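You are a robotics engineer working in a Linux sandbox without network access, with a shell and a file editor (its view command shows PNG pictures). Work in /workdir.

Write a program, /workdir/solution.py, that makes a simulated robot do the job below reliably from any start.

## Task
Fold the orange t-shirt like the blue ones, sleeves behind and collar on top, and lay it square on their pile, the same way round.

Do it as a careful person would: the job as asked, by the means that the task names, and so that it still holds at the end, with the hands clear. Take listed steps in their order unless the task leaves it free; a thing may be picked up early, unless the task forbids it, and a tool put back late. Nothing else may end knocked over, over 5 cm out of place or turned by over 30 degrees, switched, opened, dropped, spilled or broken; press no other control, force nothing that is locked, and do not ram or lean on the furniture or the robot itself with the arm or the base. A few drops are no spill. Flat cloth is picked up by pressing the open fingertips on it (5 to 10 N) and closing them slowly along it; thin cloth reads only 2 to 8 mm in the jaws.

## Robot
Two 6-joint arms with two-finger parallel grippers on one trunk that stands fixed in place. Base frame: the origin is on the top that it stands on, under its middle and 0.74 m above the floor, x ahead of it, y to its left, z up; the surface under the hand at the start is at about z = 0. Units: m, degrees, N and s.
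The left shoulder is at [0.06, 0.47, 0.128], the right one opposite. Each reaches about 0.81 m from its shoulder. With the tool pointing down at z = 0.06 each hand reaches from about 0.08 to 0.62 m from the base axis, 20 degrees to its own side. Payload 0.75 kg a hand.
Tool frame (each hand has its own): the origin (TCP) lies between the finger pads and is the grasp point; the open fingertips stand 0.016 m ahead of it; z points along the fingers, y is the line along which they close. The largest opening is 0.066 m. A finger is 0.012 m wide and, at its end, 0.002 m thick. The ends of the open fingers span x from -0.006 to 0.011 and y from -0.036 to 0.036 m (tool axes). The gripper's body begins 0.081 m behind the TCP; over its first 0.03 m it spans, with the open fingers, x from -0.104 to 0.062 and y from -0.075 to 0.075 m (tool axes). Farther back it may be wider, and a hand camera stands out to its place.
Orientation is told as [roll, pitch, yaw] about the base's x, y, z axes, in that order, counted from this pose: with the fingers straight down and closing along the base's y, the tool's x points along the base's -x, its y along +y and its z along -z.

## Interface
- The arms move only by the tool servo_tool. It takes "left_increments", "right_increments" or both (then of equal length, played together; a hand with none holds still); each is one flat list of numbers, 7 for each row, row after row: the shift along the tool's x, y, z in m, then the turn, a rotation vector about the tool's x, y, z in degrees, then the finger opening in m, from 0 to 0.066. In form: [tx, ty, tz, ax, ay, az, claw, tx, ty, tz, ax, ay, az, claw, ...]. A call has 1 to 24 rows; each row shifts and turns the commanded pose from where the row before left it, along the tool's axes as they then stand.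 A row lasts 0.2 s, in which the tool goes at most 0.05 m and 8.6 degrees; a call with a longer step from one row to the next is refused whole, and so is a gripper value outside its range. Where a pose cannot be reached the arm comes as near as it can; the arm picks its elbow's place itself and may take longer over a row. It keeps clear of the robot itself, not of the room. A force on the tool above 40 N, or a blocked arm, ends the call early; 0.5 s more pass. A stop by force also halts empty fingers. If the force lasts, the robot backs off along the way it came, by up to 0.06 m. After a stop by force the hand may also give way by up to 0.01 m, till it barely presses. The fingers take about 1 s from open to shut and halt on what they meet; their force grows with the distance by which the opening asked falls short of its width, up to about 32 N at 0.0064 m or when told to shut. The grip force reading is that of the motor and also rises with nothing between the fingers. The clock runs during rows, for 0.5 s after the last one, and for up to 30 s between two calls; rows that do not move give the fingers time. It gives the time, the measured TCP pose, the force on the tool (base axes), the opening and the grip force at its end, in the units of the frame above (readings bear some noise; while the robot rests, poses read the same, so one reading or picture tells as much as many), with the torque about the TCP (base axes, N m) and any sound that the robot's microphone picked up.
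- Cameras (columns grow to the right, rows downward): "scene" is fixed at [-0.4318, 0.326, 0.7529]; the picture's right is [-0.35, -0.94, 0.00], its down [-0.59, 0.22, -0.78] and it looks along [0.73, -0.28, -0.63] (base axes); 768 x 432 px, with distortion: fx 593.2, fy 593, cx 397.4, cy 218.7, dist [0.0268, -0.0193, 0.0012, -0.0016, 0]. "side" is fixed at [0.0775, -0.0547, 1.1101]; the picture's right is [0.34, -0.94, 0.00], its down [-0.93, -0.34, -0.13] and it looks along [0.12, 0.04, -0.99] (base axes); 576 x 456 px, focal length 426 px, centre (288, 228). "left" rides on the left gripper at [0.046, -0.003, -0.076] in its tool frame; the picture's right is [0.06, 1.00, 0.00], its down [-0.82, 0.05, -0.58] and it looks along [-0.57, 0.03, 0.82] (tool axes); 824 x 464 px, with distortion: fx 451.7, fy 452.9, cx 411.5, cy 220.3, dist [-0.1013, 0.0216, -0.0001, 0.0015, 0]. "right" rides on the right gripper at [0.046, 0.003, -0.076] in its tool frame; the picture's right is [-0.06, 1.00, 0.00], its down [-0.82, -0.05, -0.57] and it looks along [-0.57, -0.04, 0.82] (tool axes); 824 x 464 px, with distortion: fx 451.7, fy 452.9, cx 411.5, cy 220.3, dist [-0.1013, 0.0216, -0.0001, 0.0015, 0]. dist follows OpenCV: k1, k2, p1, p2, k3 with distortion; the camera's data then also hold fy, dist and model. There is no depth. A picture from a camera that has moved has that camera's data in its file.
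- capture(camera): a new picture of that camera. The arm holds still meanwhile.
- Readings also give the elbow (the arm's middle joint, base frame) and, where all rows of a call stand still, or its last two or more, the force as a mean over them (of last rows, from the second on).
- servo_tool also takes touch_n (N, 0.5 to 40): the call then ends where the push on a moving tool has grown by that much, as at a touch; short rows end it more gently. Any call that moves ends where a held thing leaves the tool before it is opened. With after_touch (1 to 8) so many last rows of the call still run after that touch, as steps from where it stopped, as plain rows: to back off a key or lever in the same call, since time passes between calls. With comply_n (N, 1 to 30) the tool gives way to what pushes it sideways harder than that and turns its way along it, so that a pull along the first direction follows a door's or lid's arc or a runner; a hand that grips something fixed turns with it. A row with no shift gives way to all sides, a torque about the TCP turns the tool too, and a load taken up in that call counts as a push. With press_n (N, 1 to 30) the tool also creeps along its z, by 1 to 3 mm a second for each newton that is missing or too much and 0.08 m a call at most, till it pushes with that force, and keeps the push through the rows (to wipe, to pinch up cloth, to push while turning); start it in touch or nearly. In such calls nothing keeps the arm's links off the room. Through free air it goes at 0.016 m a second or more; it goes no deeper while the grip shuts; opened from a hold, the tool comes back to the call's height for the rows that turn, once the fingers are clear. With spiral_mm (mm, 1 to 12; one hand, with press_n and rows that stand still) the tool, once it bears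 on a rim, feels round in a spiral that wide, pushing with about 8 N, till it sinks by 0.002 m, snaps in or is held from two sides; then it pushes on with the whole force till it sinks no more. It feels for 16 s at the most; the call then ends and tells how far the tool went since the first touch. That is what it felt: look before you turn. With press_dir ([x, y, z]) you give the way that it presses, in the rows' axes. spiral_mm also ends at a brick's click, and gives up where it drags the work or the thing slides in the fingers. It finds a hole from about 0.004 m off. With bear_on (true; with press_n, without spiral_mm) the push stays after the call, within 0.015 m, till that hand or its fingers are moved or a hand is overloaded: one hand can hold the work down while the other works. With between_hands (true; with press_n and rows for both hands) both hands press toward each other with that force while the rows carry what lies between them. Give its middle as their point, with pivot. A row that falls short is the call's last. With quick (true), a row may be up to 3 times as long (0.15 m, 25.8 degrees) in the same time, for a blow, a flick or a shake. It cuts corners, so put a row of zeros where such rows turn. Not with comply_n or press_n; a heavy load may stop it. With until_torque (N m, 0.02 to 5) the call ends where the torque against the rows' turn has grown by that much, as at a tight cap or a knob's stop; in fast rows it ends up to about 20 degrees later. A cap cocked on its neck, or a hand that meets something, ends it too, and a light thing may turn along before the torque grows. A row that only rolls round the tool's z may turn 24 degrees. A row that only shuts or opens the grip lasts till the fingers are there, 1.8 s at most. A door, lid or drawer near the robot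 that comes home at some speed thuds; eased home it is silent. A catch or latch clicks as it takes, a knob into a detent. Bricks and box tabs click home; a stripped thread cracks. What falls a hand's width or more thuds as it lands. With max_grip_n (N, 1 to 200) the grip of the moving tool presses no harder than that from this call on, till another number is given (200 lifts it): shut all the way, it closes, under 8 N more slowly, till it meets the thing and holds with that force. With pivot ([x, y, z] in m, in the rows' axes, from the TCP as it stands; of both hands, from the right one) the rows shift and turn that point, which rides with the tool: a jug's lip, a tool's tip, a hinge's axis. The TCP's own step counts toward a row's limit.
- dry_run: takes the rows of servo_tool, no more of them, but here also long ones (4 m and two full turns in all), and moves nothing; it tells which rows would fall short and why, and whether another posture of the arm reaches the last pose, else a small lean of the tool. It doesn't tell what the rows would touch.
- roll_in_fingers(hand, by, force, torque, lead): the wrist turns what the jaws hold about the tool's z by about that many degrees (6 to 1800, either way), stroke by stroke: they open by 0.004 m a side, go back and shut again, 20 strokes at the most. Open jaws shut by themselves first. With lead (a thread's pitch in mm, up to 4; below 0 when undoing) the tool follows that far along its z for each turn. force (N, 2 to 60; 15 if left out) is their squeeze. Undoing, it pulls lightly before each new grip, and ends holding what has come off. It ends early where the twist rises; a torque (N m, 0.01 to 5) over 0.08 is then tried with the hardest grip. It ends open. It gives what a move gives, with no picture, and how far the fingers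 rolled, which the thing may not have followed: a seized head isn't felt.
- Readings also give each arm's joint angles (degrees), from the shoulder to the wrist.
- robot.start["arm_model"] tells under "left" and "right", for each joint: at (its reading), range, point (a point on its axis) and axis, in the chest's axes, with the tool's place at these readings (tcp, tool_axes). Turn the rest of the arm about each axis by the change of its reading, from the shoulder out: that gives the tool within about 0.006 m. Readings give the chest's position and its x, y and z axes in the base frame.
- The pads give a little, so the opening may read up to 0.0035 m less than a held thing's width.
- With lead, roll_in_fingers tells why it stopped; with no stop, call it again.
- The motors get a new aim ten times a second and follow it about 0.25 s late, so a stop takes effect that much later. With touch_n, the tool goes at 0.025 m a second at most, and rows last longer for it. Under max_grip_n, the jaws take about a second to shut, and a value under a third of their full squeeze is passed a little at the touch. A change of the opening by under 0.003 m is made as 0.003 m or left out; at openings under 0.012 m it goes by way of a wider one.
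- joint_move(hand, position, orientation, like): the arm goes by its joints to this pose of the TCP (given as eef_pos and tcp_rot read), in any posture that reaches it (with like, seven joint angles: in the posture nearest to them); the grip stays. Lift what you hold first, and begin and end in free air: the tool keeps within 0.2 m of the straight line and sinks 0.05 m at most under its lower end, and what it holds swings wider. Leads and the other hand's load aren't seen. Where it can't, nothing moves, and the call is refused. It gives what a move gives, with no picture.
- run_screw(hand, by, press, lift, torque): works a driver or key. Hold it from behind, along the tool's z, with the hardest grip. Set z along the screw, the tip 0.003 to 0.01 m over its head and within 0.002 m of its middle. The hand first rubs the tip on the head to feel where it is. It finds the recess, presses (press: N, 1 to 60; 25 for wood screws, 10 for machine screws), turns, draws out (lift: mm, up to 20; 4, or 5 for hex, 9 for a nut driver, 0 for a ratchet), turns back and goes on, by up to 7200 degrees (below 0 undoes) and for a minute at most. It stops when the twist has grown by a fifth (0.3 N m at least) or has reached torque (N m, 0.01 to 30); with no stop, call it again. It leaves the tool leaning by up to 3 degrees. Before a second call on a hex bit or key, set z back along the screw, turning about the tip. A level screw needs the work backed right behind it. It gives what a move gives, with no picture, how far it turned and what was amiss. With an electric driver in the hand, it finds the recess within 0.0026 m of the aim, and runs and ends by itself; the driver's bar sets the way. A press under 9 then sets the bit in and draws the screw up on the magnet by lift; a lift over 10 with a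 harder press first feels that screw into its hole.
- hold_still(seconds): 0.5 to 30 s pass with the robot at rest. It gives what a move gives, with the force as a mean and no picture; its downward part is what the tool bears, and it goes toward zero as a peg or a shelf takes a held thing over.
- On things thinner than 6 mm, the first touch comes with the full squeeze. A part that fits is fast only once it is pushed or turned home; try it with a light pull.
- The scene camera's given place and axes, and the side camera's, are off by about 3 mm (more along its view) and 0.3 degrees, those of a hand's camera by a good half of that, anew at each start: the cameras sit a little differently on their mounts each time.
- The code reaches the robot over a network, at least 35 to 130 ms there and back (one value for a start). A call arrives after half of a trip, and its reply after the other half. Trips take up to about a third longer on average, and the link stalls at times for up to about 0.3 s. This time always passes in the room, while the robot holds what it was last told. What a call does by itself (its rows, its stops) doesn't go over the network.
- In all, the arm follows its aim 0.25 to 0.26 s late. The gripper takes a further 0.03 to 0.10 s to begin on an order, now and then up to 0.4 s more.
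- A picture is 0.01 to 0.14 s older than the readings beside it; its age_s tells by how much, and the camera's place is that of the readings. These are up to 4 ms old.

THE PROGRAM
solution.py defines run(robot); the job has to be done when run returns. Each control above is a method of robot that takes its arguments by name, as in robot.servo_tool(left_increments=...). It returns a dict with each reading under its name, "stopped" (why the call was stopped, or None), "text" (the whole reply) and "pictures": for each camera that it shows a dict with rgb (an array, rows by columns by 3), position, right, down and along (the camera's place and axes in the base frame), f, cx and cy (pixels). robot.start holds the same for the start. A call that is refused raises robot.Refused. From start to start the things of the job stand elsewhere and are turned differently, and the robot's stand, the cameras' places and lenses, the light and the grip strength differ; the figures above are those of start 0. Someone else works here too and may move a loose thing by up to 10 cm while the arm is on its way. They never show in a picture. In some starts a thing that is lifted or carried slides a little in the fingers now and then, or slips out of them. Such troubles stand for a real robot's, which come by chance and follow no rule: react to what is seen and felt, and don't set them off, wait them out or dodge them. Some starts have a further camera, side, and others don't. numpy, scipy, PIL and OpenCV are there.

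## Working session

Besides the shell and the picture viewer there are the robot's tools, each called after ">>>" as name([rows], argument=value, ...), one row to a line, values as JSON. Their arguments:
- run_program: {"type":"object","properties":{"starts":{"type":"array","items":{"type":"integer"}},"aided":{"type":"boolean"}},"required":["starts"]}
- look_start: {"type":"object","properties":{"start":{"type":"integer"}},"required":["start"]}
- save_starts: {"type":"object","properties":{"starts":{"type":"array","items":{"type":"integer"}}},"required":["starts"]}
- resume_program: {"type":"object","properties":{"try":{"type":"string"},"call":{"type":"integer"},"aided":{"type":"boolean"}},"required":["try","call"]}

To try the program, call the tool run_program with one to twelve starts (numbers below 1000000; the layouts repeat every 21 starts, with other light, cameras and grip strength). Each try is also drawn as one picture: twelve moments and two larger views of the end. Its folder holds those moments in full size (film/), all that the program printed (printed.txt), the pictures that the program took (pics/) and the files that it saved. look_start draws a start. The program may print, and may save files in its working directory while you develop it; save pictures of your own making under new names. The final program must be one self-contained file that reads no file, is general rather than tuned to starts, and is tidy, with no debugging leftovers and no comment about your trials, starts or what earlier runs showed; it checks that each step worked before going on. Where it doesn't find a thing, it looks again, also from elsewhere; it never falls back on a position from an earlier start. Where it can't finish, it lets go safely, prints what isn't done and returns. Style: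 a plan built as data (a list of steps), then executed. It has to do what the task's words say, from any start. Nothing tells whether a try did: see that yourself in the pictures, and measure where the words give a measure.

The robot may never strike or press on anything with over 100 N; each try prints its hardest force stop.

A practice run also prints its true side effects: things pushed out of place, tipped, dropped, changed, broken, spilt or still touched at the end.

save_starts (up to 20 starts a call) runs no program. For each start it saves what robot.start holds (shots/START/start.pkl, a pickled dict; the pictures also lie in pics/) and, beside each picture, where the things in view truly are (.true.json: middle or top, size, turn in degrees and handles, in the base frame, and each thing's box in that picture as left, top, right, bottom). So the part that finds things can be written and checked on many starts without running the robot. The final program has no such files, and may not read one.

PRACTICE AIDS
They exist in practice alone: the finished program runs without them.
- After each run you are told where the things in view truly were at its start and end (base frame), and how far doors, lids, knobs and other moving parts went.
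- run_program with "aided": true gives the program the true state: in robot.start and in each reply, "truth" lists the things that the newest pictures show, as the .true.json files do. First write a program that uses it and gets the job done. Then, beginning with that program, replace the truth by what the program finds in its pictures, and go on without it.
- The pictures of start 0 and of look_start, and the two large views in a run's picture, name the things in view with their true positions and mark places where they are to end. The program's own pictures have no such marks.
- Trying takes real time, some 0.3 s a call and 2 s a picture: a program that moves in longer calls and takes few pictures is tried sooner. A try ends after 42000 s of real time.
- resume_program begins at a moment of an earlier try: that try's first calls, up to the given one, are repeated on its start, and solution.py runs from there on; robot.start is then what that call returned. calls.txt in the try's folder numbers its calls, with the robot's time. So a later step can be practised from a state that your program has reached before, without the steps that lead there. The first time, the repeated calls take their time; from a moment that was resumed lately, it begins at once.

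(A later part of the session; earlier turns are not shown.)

```bash
cd /workdir; for f in build.py tail.py rs.py short.py noside.py ed.py story.py story2.py sum.sh t22.py t25.py t26.py zc.py zv.py util.py; do echo "#### $f"; cat dev/$f; done
```

```text
#### build.py
"""build.py [tail ...] : solution.py from src, with optional dev tails"""
import sys
s=''.join(open('/workdir/src/'+f).read() for f in('a_head.py','b_see.py','c_arms.py','d_job.py'))
for t in sys.argv[1:]: s+='\n\n'+open('/workdir/dev/'+t+'.py').read()
open('/workdir/solution.py','w').write(s)
#### tail.py
# ---- development logging
exec(r'''
import pickle as _pickle, time as _time, os as _os
np.set_printoptions(precision=3,suppress=True,linewidth=200); cv2.setNumThreads(1)
_LOG=open('log.txt','w'); _T0=_time.time()
START_NO=int(_os.getcwd().split('start')[-1].split('_')[0]) if 'start' in _os.getcwd() else 0
def log(*a):
    _LOG.write(' '.join(map(str,a))+'\n'); _LOG.flush()
class Logged:
    STD=('time:','left_','right_','chest','left joints','right joints','stops so far')
    def __init__(s,r): s._r=r; s.start=r.start; s.Refused=r.Refused; s._n=0; s._f=open('log.pkl','wb'); s.truth=None; s.pile=None; s.t=0; s._w('start',{},r.start)
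    def _w(s,name,kw,rep):
        d={k:v for k,v in rep.items() if k!='pictures'}
        if rep.get('pictures'): d['pictures']={c:{k:(v if k!='rgb' else cv2.imencode('.jpg',v,[1,95])[1]) for k,v in p.items()} for c,p in rep['pictures'].items()}
        for o in rep.get('truth') or []:
            if 'orange' in o['name']: s.truth=o
            if 'blue' in o['name'] and o['centre'][2]>.02: s.pile=o
        s.t=rep.get('time',s.t)
        _pickle.dump((s._n,name,kw,d),s._f); s._f.flush()
    def mark(s,tag,**kw):
        _pickle.dump((s._n,'mark',tag,dict(kw,truth_now=s.truth,pile_now=s.pile)),s._f); s._f.flush()
        o=s.truth
        log('#%d t=%.1f real=%.0f'%(s._n,s.t,_time.time()-_T0),tag,('top %s open %s'%(o.get('top_z'),o['lies_open'])) if o else '')
    def __getattr__(s,name):
        f=getattr(s._r,name)
        def g(**kw):
            try: rep=f(**kw)
            except s.Refused as e:
                log('  #%d %s REFUSED %s'%(s._n+1,name,e)); raise
            s._n+=1; s._w(name,kw,rep)
            ex=[l for l in rep['text'].split('\n') if not l.startswith(s.STD) and 'every row is in reach' not in l]
            if ex and name!='capture': log('  !! #%d %s: %s'%(s._n,name,' | '.join(ex)[:330]))
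            return rep
        return g
def print(*a): log('>> #%d t=%.1f'%(_R._n,_R.t),*a); _pickle.dump((_R._n,'mark','print',{'text':' '.join(map(str,a))}),_R._f); _R._f.flush()
def _after(cls,name,f):
    old=getattr(cls,name)
    def new(*a,**k):
        r=old(*a,**k); f(r,*a,**k); return r
    setattr(cls,name,new)
def _show(arms,tag,hands=HANDS):
    for h in hands:
        m=arms.measured(h); L=arms.reading
        log('    %s #%d t=%.1f'%(tag,_R._n,L['time']),h,m[:3],np.round(m[3:6]),'err',np.round((m-arms.sent[h])[:3]*1000),'F',L[h+'_wrist_force'],'op',L[h+'_opening'],L[h+'_gripper_force'])
def _looked(r,job):
    _R.mark('look',seen=np.round(job.shirt.seen*100).astype(np.int8),pile=tuple(job.pile),left_at=dict(job.left_at))
    t=_R.pile; e=''
    if t: T=Frame(below(t['centre']),heading(t['yaw']+90)); e='err %s %.1f'%(np.round(T.own(job.pile.origin)*1000),angle(job.pile.axis/T.axis))
    if job.package: log('    FAULTS',job.package.offset and np.round(job.package.offset*1000),' '.join('%s %.2f'%(k.split()[-1][:6],v) for k,v in job.package.faults.items()))
    log('    pile',np.round(job.pile.origin,3),round(angle(job.pile.axis),1),job.pile_from_above,e)
_after(Job,'look',_looked)
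_after(Job,'survey_pile',lambda r,job:log('    surveyed',np.round(job.pile.origin,3),round(angle(job.pile.axis),1),_R.pile and (_R.pile['centre'],_R.pile['yaw']+90)))
_after(Picture,'shift_of',lambda r,*a:log('    shift',np.round(r[0]*1000),'agree %.2f'%r[1]))
_after(Arms,'view',lambda r,arms,place,*a:log('    view',np.round(place,3),a))
_after(Arms,'press',lambda r,arms,grips:(_R.mark('grips',grips={h:tuple(g) for h,g in grips.items()}),_show(arms,'press',grips)))
def _gone(r,hold,*a,**k):
    _show(hold.arms,'hold'); _R.capture(camera='scene'); _R.mark('hang')
_after(Hold,'go',_gone)
_check=Arms.check_hold
def _checked(arms,hands):
    if not all(arms.holds(h) for h in hands): _show(arms,'lost',hands)
    _check(arms,hands)
Arms.check_hold=_checked
_run=run
def run(robot):
    global _R
    _R=Logged(robot)
    try: _run(_R)
    except Exception:
        import traceback; log(traceback.format_exc()); raise
''')
#### rs.py
RS=dict(steps=2,left_at={'package':.192-.201j},draws=0,pile=(.192-.201j,heading(-18)))
def _run(robot):
    job=Job(robot); job.cameras=['side','scene']; job.left_at=dict(RS['left_at']); job.draws=RS['draws']
    for h in HANDS: job.arms.sent[h]=PARK[h].copy()
    job.arms.astray.clear()
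    if 'pile' in RS: job.pile=Frame(*RS['pile']); job.pile_from_above=True
    for k in range(RS['steps']+1):
        try:
            job.look()
            if job.package and k: break
            if k<RS['steps']: take_next_step(job)
        except (Trouble,robot.Refused) as t: print('  %s'%t); let_go(job)
#### short.py
MOST_STEPS, STEPS_TO_REDO = 16, 4
#### noside.py
NOSIDE=(105,111,116)
if START_NO in NOSIDE:
    _after(Job,'__init__',lambda r,job,robot:setattr(job,'cameras',['scene']))
    _l=Job.look_at_shirt
    def _ls(job,*a): _R.capture(camera='side'); _l(job,*a)
    Job.look_at_shirt=_ls
#### ed.py
def sub(f,a,b):
    p='/workdir/src/'+f; s=open(p).read(); assert s.count(a)==1,(f,s.count(a),a); open(p,'w').write(s.replace(a,b))
def between(f,a,b,new):
    """replace from a up to (not including) b"""
    p='/workdir/src/'+f; s=open(p).read(); assert s.count(a)==1,(f,a); i=s.index(a); j=s.index(b,i+1); open(p,'w').write(s[:i]+new+s[j:])
#### story.py
"""story.py out.png cols size run... : every look (from above, truth marks, grips) labelled with the step taken"""
import sys,glob; sys.path.insert(0,'/workdir/dev')
from util import *
XR,YR=(-.03,.63),(-.18,.48)
SHORT={'draw':'draw','open it by hem':'C','open':'ends','lay its':'chest','lay it across by a sl':'V','lay it ac':'S','spread':'spread','turn':'F','fold':'H','lay it on':'Z','take':'U','The':'DONE','Not':'notdone'}
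def story(run,S=240,hang=False):
    res=(XR[1]-XR[0])/S; px=lambda p:(int(round((YR[1]-p[1])/res)),int(round((XR[1]-p[0])/res)))
    out=[]; last={}; top=None
    for n,name,kw,d in load(run):
        if name!='mark': last.update(d.get('pictures') or {}); continue
        if kw=='look':
            if 'side' in last: im=cv2.resize(ortho(last['side'],.004,res/2,XR,YR),(S,S),interpolation=cv2.INTER_AREA)
            else: im=cv2.resize(ortho(last['scene'],.004,res/2,XR,YR),(S,S),interpolation=cv2.INTER_AREA)
            t=d.get('truth_now')
            if t:
                for p,c in zip(t['own_corners']+[t['neck']],[(255,0,0),(255,0,0),(0,200,0),(0,200,0),(255,0,255)]): cv2.circle(im,px(p),3,c,-1)
            top=['%s #%d'%(run.split('start')[-1],n),im]; out.append(top)
        elif kw=='print' and top:
            t=d['text']; top[0]+=' '+next((v for k,v in SHORT.items() if t.startswith(k)),'!'+t.strip()[:22])
        elif kw=='grips' and top:
            for h,g in d['grips'].items(): cv2.putText(top[1],h[0].upper(),tuple(np.add(px((g[0].real,g[0].imag)),(-4,4)).tolist()),0,.4,(0,255,255),1)
        elif kw=='hang' and hang:
            out.append(['hang #%d'%n,cv2.resize(last['scene']['rgb'][:,130:562,::-1],(S,S),interpolation=cv2.INTER_AREA)])
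    for l,im in out: cv2.putText(im,l,(3,13),0,.42,(0,0,0),3); cv2.putText(im,l,(3,13),0,.42,(255,255,255),1)
    return [x[1] for x in out]
if __name__=='__main__':
    cols,S=int(sys.argv[2]),int(sys.argv[3]); ims=[]
    for r in sys.argv[4:]:
        a=story('/workdir/runs/'+r.rstrip('h'),S,r.endswith('h')); ims+=a+[a[0]*0]*(-len(a)%cols)
    mont(ims,cols,sys.argv[1])
#### story2.py
"""story2.py out.png size run-number start... : one row of looks a start"""
from story import *
S=int(sys.argv[2]); rows=[story('/workdir/runs/%s_start%s'%(sys.argv[3],s),S) for s in sys.argv[4:]]
rows=[r[1:] for r in rows]; n=min(int(__import__("os").environ.get("N",8)),max(map(len,rows)))
mont(sum([r+[r[0]*0]*(-len(r)%n) for r in rows],[]),n,sys.argv[1])
#### sum.sh
for r in $(ls -d /workdir/runs/$1_start* | sort -t t -k3 -n); do echo -n "== ${r##*start}: "; grep -E '^>>|!!|REFUSED|FAULTS|Error' $r/log.txt | sed -E 's/^>> #[0-9]+ t=[0-9.]+ //; s/draw the shirt out/D/; s/open it by its ends/E/; s/lay it across by (one side|a shoulder)/S/; s/lay it across by a sleeve/V/; s/open it by hem and sleeve/C/; s/spread it face up/P/; s/turn it over/F/; s/fold the hem behind/H/; s/lay it on the pile.*/Z/; s/take it back off the pile/U/; s/Not done.*/NOT/; s/The shirt lies.*/DONE/; s/  !! (#[0-9]+) dry_run: (.)[a-z]+ hand[^(]*\(row [0-9, ]+: the arm (would meet the |is )?([a-z]+).*/(dry \2 \4)/' | cut -c1-110 | tr '\n' ' '; grep ' look ' $r/log.txt | tail -1 | cut -d' ' -f2,3; done
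#### t22.py
from pk import *
sys.path.insert(0,'/workdir'); import solution as S
from pack import top
ims=[];labs=[]
for p in allp(sys.argv[1:]):
    pile=S.Frame(*p['pile']); pic=S.Picture(p['pics']['side']); sh=S.Shirt(p['seen']/100 if p['seen'] is not None and p['seen'].shape==S.CELLS else pic.read(pic.orange,S.GRID,.054))
    own=pile.own(sh.places); A=np.array([S.span(own,across=b) for b in(-.06,-.045,.045,.06)]); B=np.array([S.span(own,along=a) for a in(-.08,-.04,0,.04)])
    (cx,cy),(w,h),an=cv2.minAreaRect(np.c_[own.real,own.imag].astype(np.float32)); area=len(own)*4e-6
    if 45<an%180<135: w,h=h,w
    t=p['truth'] or {}
    pr=pile.own(sh.white.mean())-complex(cx,cy) if len(sh.white) else 0
    print('%-8s top %.3f open %.2f | size %3.0f %3.0f mid %3.0f %3.0f turn %3.0f fill %.3f area %.4f print %.4f at %3.0f %3.0f | a'%(p['label'],t.get('top_z') or 0,t.get('lies_open',0),w*1e3,h*1e3,cx*1e3,cy*1e3,(an+45)%90-45,area/(w+.002)/(h+.002),area,len(sh.white)*4e-6,pr.real*1e3,pr.imag*1e3),np.round(np.median(A,0)*1e3),'b',np.round(np.median(B,0)*1e3),'box',np.round(1e3*np.array([own.real.min(),own.real.max(),own.imag.min(),own.imag.max()])))
    im,m,k,px,u,v=top(p['pics']['side'],(pile.origin.real,pile.origin.imag),S.angle(pile.axis),.055,.15); cv2.rectangle(im,(px(.0945),px(.1145)),(px(-.0945),px(-.1145)),(0,255,255),1); ims.append(im); labs.append(p['label'])
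mont(ims,7,'/workdir/view/b.png',.85,labs)
#### t25.py
from pk import *
sys.path.insert(0,'/workdir'); import solution as S
for p in allp(sys.argv[1:]):
    k=S.Package(S.Picture(p['pics']['side']),S.Frame(*p['pile']))
    print('%-8s %.2f'%(p['label'],max(k.faults.values())),k.offset and np.round(k.offset*1000),' '.join('%s %.2f'%(k.split()[-1][:6],v) for k,v in k.faults.items()))
#### t26.py
from util import *
import glob
for run in sorted(glob.glob('/workdir/runs/'+sys.argv[1]+'*')):
    prev={}; step=''
    for n,name,kw,d in load(run):
        if name=='mark':
            if kw=='print' and not d['text'].startswith(' '): step=d['text']
            continue
        for o in d.get('truth') or []:
            if 'orange' in o['name'] or ('blue' in o['name'] and o['centre'][2]<.02): continue
            p=np.r_[o['centre'][:2],o['yaw']/300]; k=o['name'][:12]
            if k in prev and abs(p-prev[k]).max()>.002: print(run[-3:],n,step,k,np.round((p-prev[k])*[1000,1000,300]))
            prev[k]=p
#### zc.py
RUN=int(_os.getcwd().split('/')[-1].split('_')[0]) if '_start' in _os.getcwd() else 0
V={}
def ways_of(target,length,table,limit=.8):
    across=np.arange(-.2,.12,.002); way=[]
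    for row in table:
        along,left,right,z,lr,rr,rise=(*row,0,0,0)[:7]
        furthest=across[np.argmax(abs(target(along+length/2+1j*across)-SHOULDER['left'])<limit)]
        left=max(left,furthest); direction=angle(target.axis)+np.degrees(np.arcsin((left-right)/length)); half=length/2*heading(direction)
        tip=target(along+length/2+1j*left); lr*=np.clip((0.74-abs(tip-SHOULDER["left"]))/0.14,0,1)
        rr+=25*np.clip((0.145-abs(tip-2*half-TRUNK))/0.03,0,1)
        way.append((tip-half,direction,PILE_TOP+z,lr,rr,rise))
    return way
def bench(job,v):
    frame,length=halved_frame(job); log('length',length)
    c0,c1=v.get('c0',.02),v.get('c1',.155)
    hold=Hold(job.arms,job.pinch([{"left":Grip(frame(c1+1j*v.get('Wl',.105)),frame.axis,v.get('wl',.05),-19,FOUR_LAYERS),"right":Grip(frame(c0+1j*v.get('Wr',.105)),frame.axis,v.get('wr',.052),27,FOUR_LAYERS)}]),floor=PILE_TOP+.02)
    hold.length+=v.get('taut',.018); target=Frame(job.pile((c0+c1-length)/2),job.pile.axis); log('hold',hold.length,(c0+c1-length)/2)
    hold.go((hold.middle-.06j*frame.axis,hold.direction,.2),*ways_of(target,hold.length,[v.get('over',(.015,.11,.11,.315))]),rest=1); hold.trim()
    _R.mark('trim',trims=hold.trims,state=hold.state,axes={h:a.as_rotvec() for h,a in hold.axes.items()},sent=dict(job.arms.sent),target=tuple(target),pile=tuple(job.pile))
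    log('STATE',repr(dict(trims={h:list(map(float,t)) for h,t in hold.trims.items()},state=[complex(x) for x in hold.state],axes={h:list(map(float,a.as_rotvec())) for h,a in hold.axes.items()},sent={h:list(map(float,p)) for h,p in job.arms.sent.items()},target=tuple(map(complex,target)),pile=tuple(map(complex,job.pile)))))
    lay(job,hold,target,v)
def lay(job,hold,target,v):
    job.left_at={'package':job.pile.origin}; hold.length+=v.get('more',0)
    for step,table in v['path']: hold.go(*ways_of(target,hold.length,table),step=step)
    job.arms.release(HANDS,v.get('open',.025))
def close_up(job):
    h='right'; arms=job.arms
    tips=raised(job.pile(-.175-.13j),.085); pose=posed(h,tips,upright(angle(job.pile.axis)+38,22),WIDE_OPEN)
    arms.move({h:[shifted(pose,[0,0,.1]),pose]},quick=True); arms.picture(h); _R.mark('close')
def _run(robot):
    v=V[max(k for k in V if k<=RUN)]
    job=Job(robot); job.cameras=['side','scene']; arms=job.arms; arms.astray.clear()
    try:
        if 'hang' in v:
            s=v['hang']; arms.sent={h:np.array(p) for h,p in s['sent'].items()}; job.pile=Frame(*s['pile'])
            hold=Hold(arms,{},PILE_TOP+.02); hold.trims={h:np.array(t) for h,t in s['trims'].items()}; hold.state=np.array(s['state']); hold.length=hold.state[0].real
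            hold.axes={h:Rotation.from_rotvec(a) for h,a in s['axes'].items()}; lay(job,hold,Frame(*s['target']),v)
        else:
            for h in HANDS: arms.sent[h]=PARK[h].copy()
            job.left_at={'crease':FOLD_PLACE.origin}; job.look()
            if v.get('H'): print('fold the hem'); job.left_at=fold_hem_behind(job,spread_frame(job)); job.look()
            t=robot.pile
            if t: job.pile=Frame(below(t['centre']),heading(t['yaw']+90))
            print('lay it on the pile'); bench(job,v)
    except Trouble as e: log('TROUBLE',e); arms.release(HANDS)
    arms.park(); robot.capture(camera='scene'); robot.capture(camera='side'); _R.mark('end',pile=tuple(job.pile)); close_up(job)
#### zv.py
HANG={'trims': {'left': [0.0075361519433046475, 0.004849734194795036, 0.0006366864668673755], 'right': [-0.006704463639777752, -0.0038762142513958375, 0.005090433505353542]}, 'state': [(0.15221531444256736+0j), (0.21731187906358515-0.09356348339021475j), (-18+0j), (0.357+0j), 0j, 0j, 0j], 'axes': {'left': [-0.03308945945219522, -2.809803014152611, -0.005537276477824186], 'right': [0.011997812348407204, 2.670330095477942, -0.002880419900281695]}, 'sent': {'left': [0.2896945624038449, -0.11708204287365459, 0.357, 54.34066978467217, -14.285900088304423, 65.6958593019052, 0.0], 'right': [0.1449291957233254, -0.07004492390677491, 0.357, 5.185544585334059, -26.810974287594682, -97.24803776384283, 0.0]}, 'target': ((0.16905416193791362-0.19354444526705744j), (0.9510565162951535-0.3090169943749474j)), 'pile': ((0.192-0.201j), (0.9510565162951535-0.3090169943749474j))}
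V[55]=dict(hang=HANG,path=[(.025,[(.008,.04,.04,.277),(0,-.03,-.03,.258),(-.005,-.03,-.085,.215),(-.005,-.03,-.11,.14,0,0,.015),(-.005,-.03,-.085,.115,0,0,.02),(-.003,0,-.02,.09,-15,0,.02),(0,.045,.04,.05,-35,-5,.01),(.005,.075,.08,.022,-45,-10)])])
V[56]=dict(hang=HANG,path=[(.025,[(.008,.04,.04,.28),(0,-.03,-.03,.268),(-.003,-.03,-.08,.215),(-.003,-.03,-.1,.165,0,0,-.015),(-.003,-.015,-.07,.14,0,0,-.005),(0,.015,-.01,.11,-15,0),(.003,.06,.05,.06,-35,-5),(.007,.088,.09,.022,-45,-10)])])
V[57]=dict(hang=HANG,path=[(.025,[(.01,.07,.07,.315),(.003,.0,.005,.282),(-.005,-.03,-.035,.258),(-.007,-.03,-.08,.205),(-.007,-.03,-.105,.135,0,0,.01),(-.007,-.03,-.085,.11,0,0,.015),(-.004,0,-.02,.088,-15,0,.012),(0,.045,.04,.05,-35,-5,.005),(.005,.073,.08,.022,-45,-10)])])
V[58]=dict(hang=HANG,path=[(.025,[(.008,.05,.05,.277),(0,-.03,-.03,.258),(-.003,-.03,-.07,.215),(-.003,-.03,-.09,.135,0,0,.01),(-.003,-.03,-.07,.11,0,0,.012),(-.003,.005,-.01,.088,-15,0,.012),(0,.055,.05,.05,-35,-5,.005),(.005,.088,.09,.022,-45,-10)])])
V[59]=dict(hang=HANG,path=[(.025,[(.008,.04,.04,.277),(0,-.03,-.03,.258),(-.005,-.03,-.085,.215),(-.005,-.03,-.11,.155,0,0,0),(-.005,-.03,-.085,.125,0,0,.01),(-.005,-.03,-.05,.09,0,0,.025),(-.003,0,-.01,.065,-15,0,.025),(0,.05,.045,.04,-35,-5,.015),(.005,.085,.085,.022,-45,-10)])])
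#### util.py
import pickle,cv2,numpy as np,json,sys
sys.path.insert(0,'/workdir/dev')
from mont import mont
np.set_printoptions(precision=3,suppress=True,linewidth=200)
def load(run):
    out=[]
    with open(run+'/log.pkl','rb') as f:
        while True:
            try: n,name,kw,d=pickle.load(f)
            except EOFError: break
            if isinstance(d,dict):
                for c,p in (d.get('pictures') or {}).items():
                    p['rgb']=cv2.imdecode(p['rgb'],1)
            out.append((n,name,kw,d))
    return out
def project(pic,P):
    d=np.asarray(P,float)-pic['position']
    z=d@pic['along']; z=np.where(z>1e-3,z,np.nan); x=d@pic['right']/z; y=d@pic['down']/z
    if 'dist' in pic:
        k1,k2,p1,p2,k3=pic['dist']; r=x*x+y*y; g=1+k1*r+k2*r*r+k3*r**3
        g=np.where(r<2,g,np.nan)
        x,y=x*g+2*p1*x*y+p2*(r+2*x*x),y*g+p1*(r+2*y*y)+2*p2*x*y
    return np.stack([x*pic['f']+pic['cx'],y*pic.get('fy',pic['f'])+pic['cy']],-1)
def ortho(pic,z=0,res=.002,x=(-.2,.7),y=(-.65,.85)):
    X,Y=np.meshgrid(np.arange(x[1],x[0],-res),np.arange(y[1],y[0],-res),indexing='ij')
    uv=np.nan_to_num(project(pic,np.stack([X,Y,X*0+z],-1)),nan=-9).astype(np.float32)
    im=cv2.remap(pic['rgb'],uv[...,0],uv[...,1],cv2.INTER_LINEAR)[...,::-1].copy()
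    return im
def grid(im,res=.002,x=(-.2,.7),y=(-.65,.85)):
    for a in np.arange(-.2,.9,.1):
        for b in np.arange(-.7,.9,.1):
            cv2.drawMarker(im,(int(round((y[1]-b)/res)),int(round((x[1]-a)/res))),(0,255,255) if abs(a)>1e-6 or abs(b)>1e-6 else (0,0,255),0,5,1)
    return im
```

```bash
cd /workdir; bash dev/sum.sh 061; cd dev; N=8 python3 story2.py ../view/a.png 230 061 112 117 123; N=8 python3 story2.py ../view/c.png 230 061 124 125 108
```

```text
== 105: D E C S P H Z     FAULTS (5+5j) pile's 0.66 size 1.38 out 1.03 square 0.84 middle 0.02 print -0.52 smooth 0.60 pile 0.00   the shirt differs from the pile in size, sticks out U   the left hand holds no cloth     FAULTS (4+7j) pile's 0.75 size 1.13 out 1.03 square 0.72 middle 0.17 print -1.01 smooth 0.56 pile 0.00   the shirt differs from the pile in size, sticks out U   the left hand holds no cloth     FAULTS (2+6j) pile's 0.66 size 1.04 out 1.03 square 0.60 middle 0.01 print -0.95 smooth 0.61 pile 0.00   the shirt differs from the pile in size, sticks out D D E D E D E NOT t=593.1 real=4637
== 106: D D E D E D E S F C S   !! #224 servo_tool: stopped in row 7 (right hand): the held thing left the tool; the commanded pose is now t   stopped in row 7 (right hand): the held thing left the tool; the commanded pose is now the measured one E D E C D NOT t=467.7 real=4202
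== 108: D E C S P H Z     FAULTS (8+7j) pile's 0.80 size 1.13 out 1.03 square 1.35 middle 0.52 print -0.35 smooth 0.73 pile 0.00   the shirt differs from the pile in size, sticks out, is not square U   the left hand holds no cloth D D E S P H Z     FAULTS (6+13j) pile's 0.57 size 2.13 out 1.62 square 0.61 middle 0.04 print 0.18 smooth 0.98 pile 0.00 NOT t=451.9 real=4420
== 110: D E C S P H Z     FAULTS (-3+4j) pile's 0.39 size 0.38 out 0.32 square 0.57 middle 0.90 print -0.20 smooth 0.76 pile 0.00 DONE t=195.5 real=2016
== 111: D E S F C D E S F P H Z   the blue pile is not in sight Z   the blue pile is not in sight Z   the blue pile is not in sight C D NOT t=535.0 real=2986
== 112: D E S F P   the place to pinch is out of reach C D D D E S F P H Z     FAULTS (3+3j) pile's 0.30 size 0.71 out 0.56 square 0.57 middle 0.50 print 0.97 smooth 1.28 pile 0.00 NOT t=391.9 real=3875
== 116: D E C S D E D D E D E S P H Z     FAULTS (7-5j) pile's 0.39 size 0.46 out 0.79 square 0.58 middle 0.84 print 0.07 smooth 0.82 pile 0.00 DONE t=532.9 real=4117
== 117: D D E C S P H Z     FAULTS (2+10j) pile's 0.43 size 1.46 out 1.38 square 0.74 middle 0.74 print 0.94 smooth 0.98 pile 0.00   the shirt differs from the pile in size, sticks out U P C D E S F P NOT t=447.1 real=4248
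== 121: D E C S P H Z     FAULTS (2+7j) pile's 0.30 size 0.71 out 0.68 square 0.19 middle 0.14 print 0.42 smooth 0.78 pile 0.00 DONE t=219.1 real=2146
== 123: D E S F D E D D E D E S P H Z     FAULTS (-21+19j) pile's 1.11 size 0.88 out 1.85 square 1.20 middle 1.44 print 0.64 smooth 0.83 pile 0.00 NOT t=435.5 real=3968
== 124: D E S F P H Z     FAULTS (-2+14j) pile's 0.61 size 1.79 out 1.74 square 0.24 middle 1.49 print -1.07 smooth 1.02 pile 0.00   the shirt differs from the pile in size, sticks out, has its collar off the middle, is not smooth U P H D E C S P H NOT t=450.1 real=4341
== 125: D E C S D E C D E S F (dry l robot) P H Z     FAULTS (-10+42j) pile's 1.89 size 2.88 out 3.62 square 0.13 middle 1.94 print 2.07 smooth 1.02 pile 0.00 NOT t=426.7 real=4046
```

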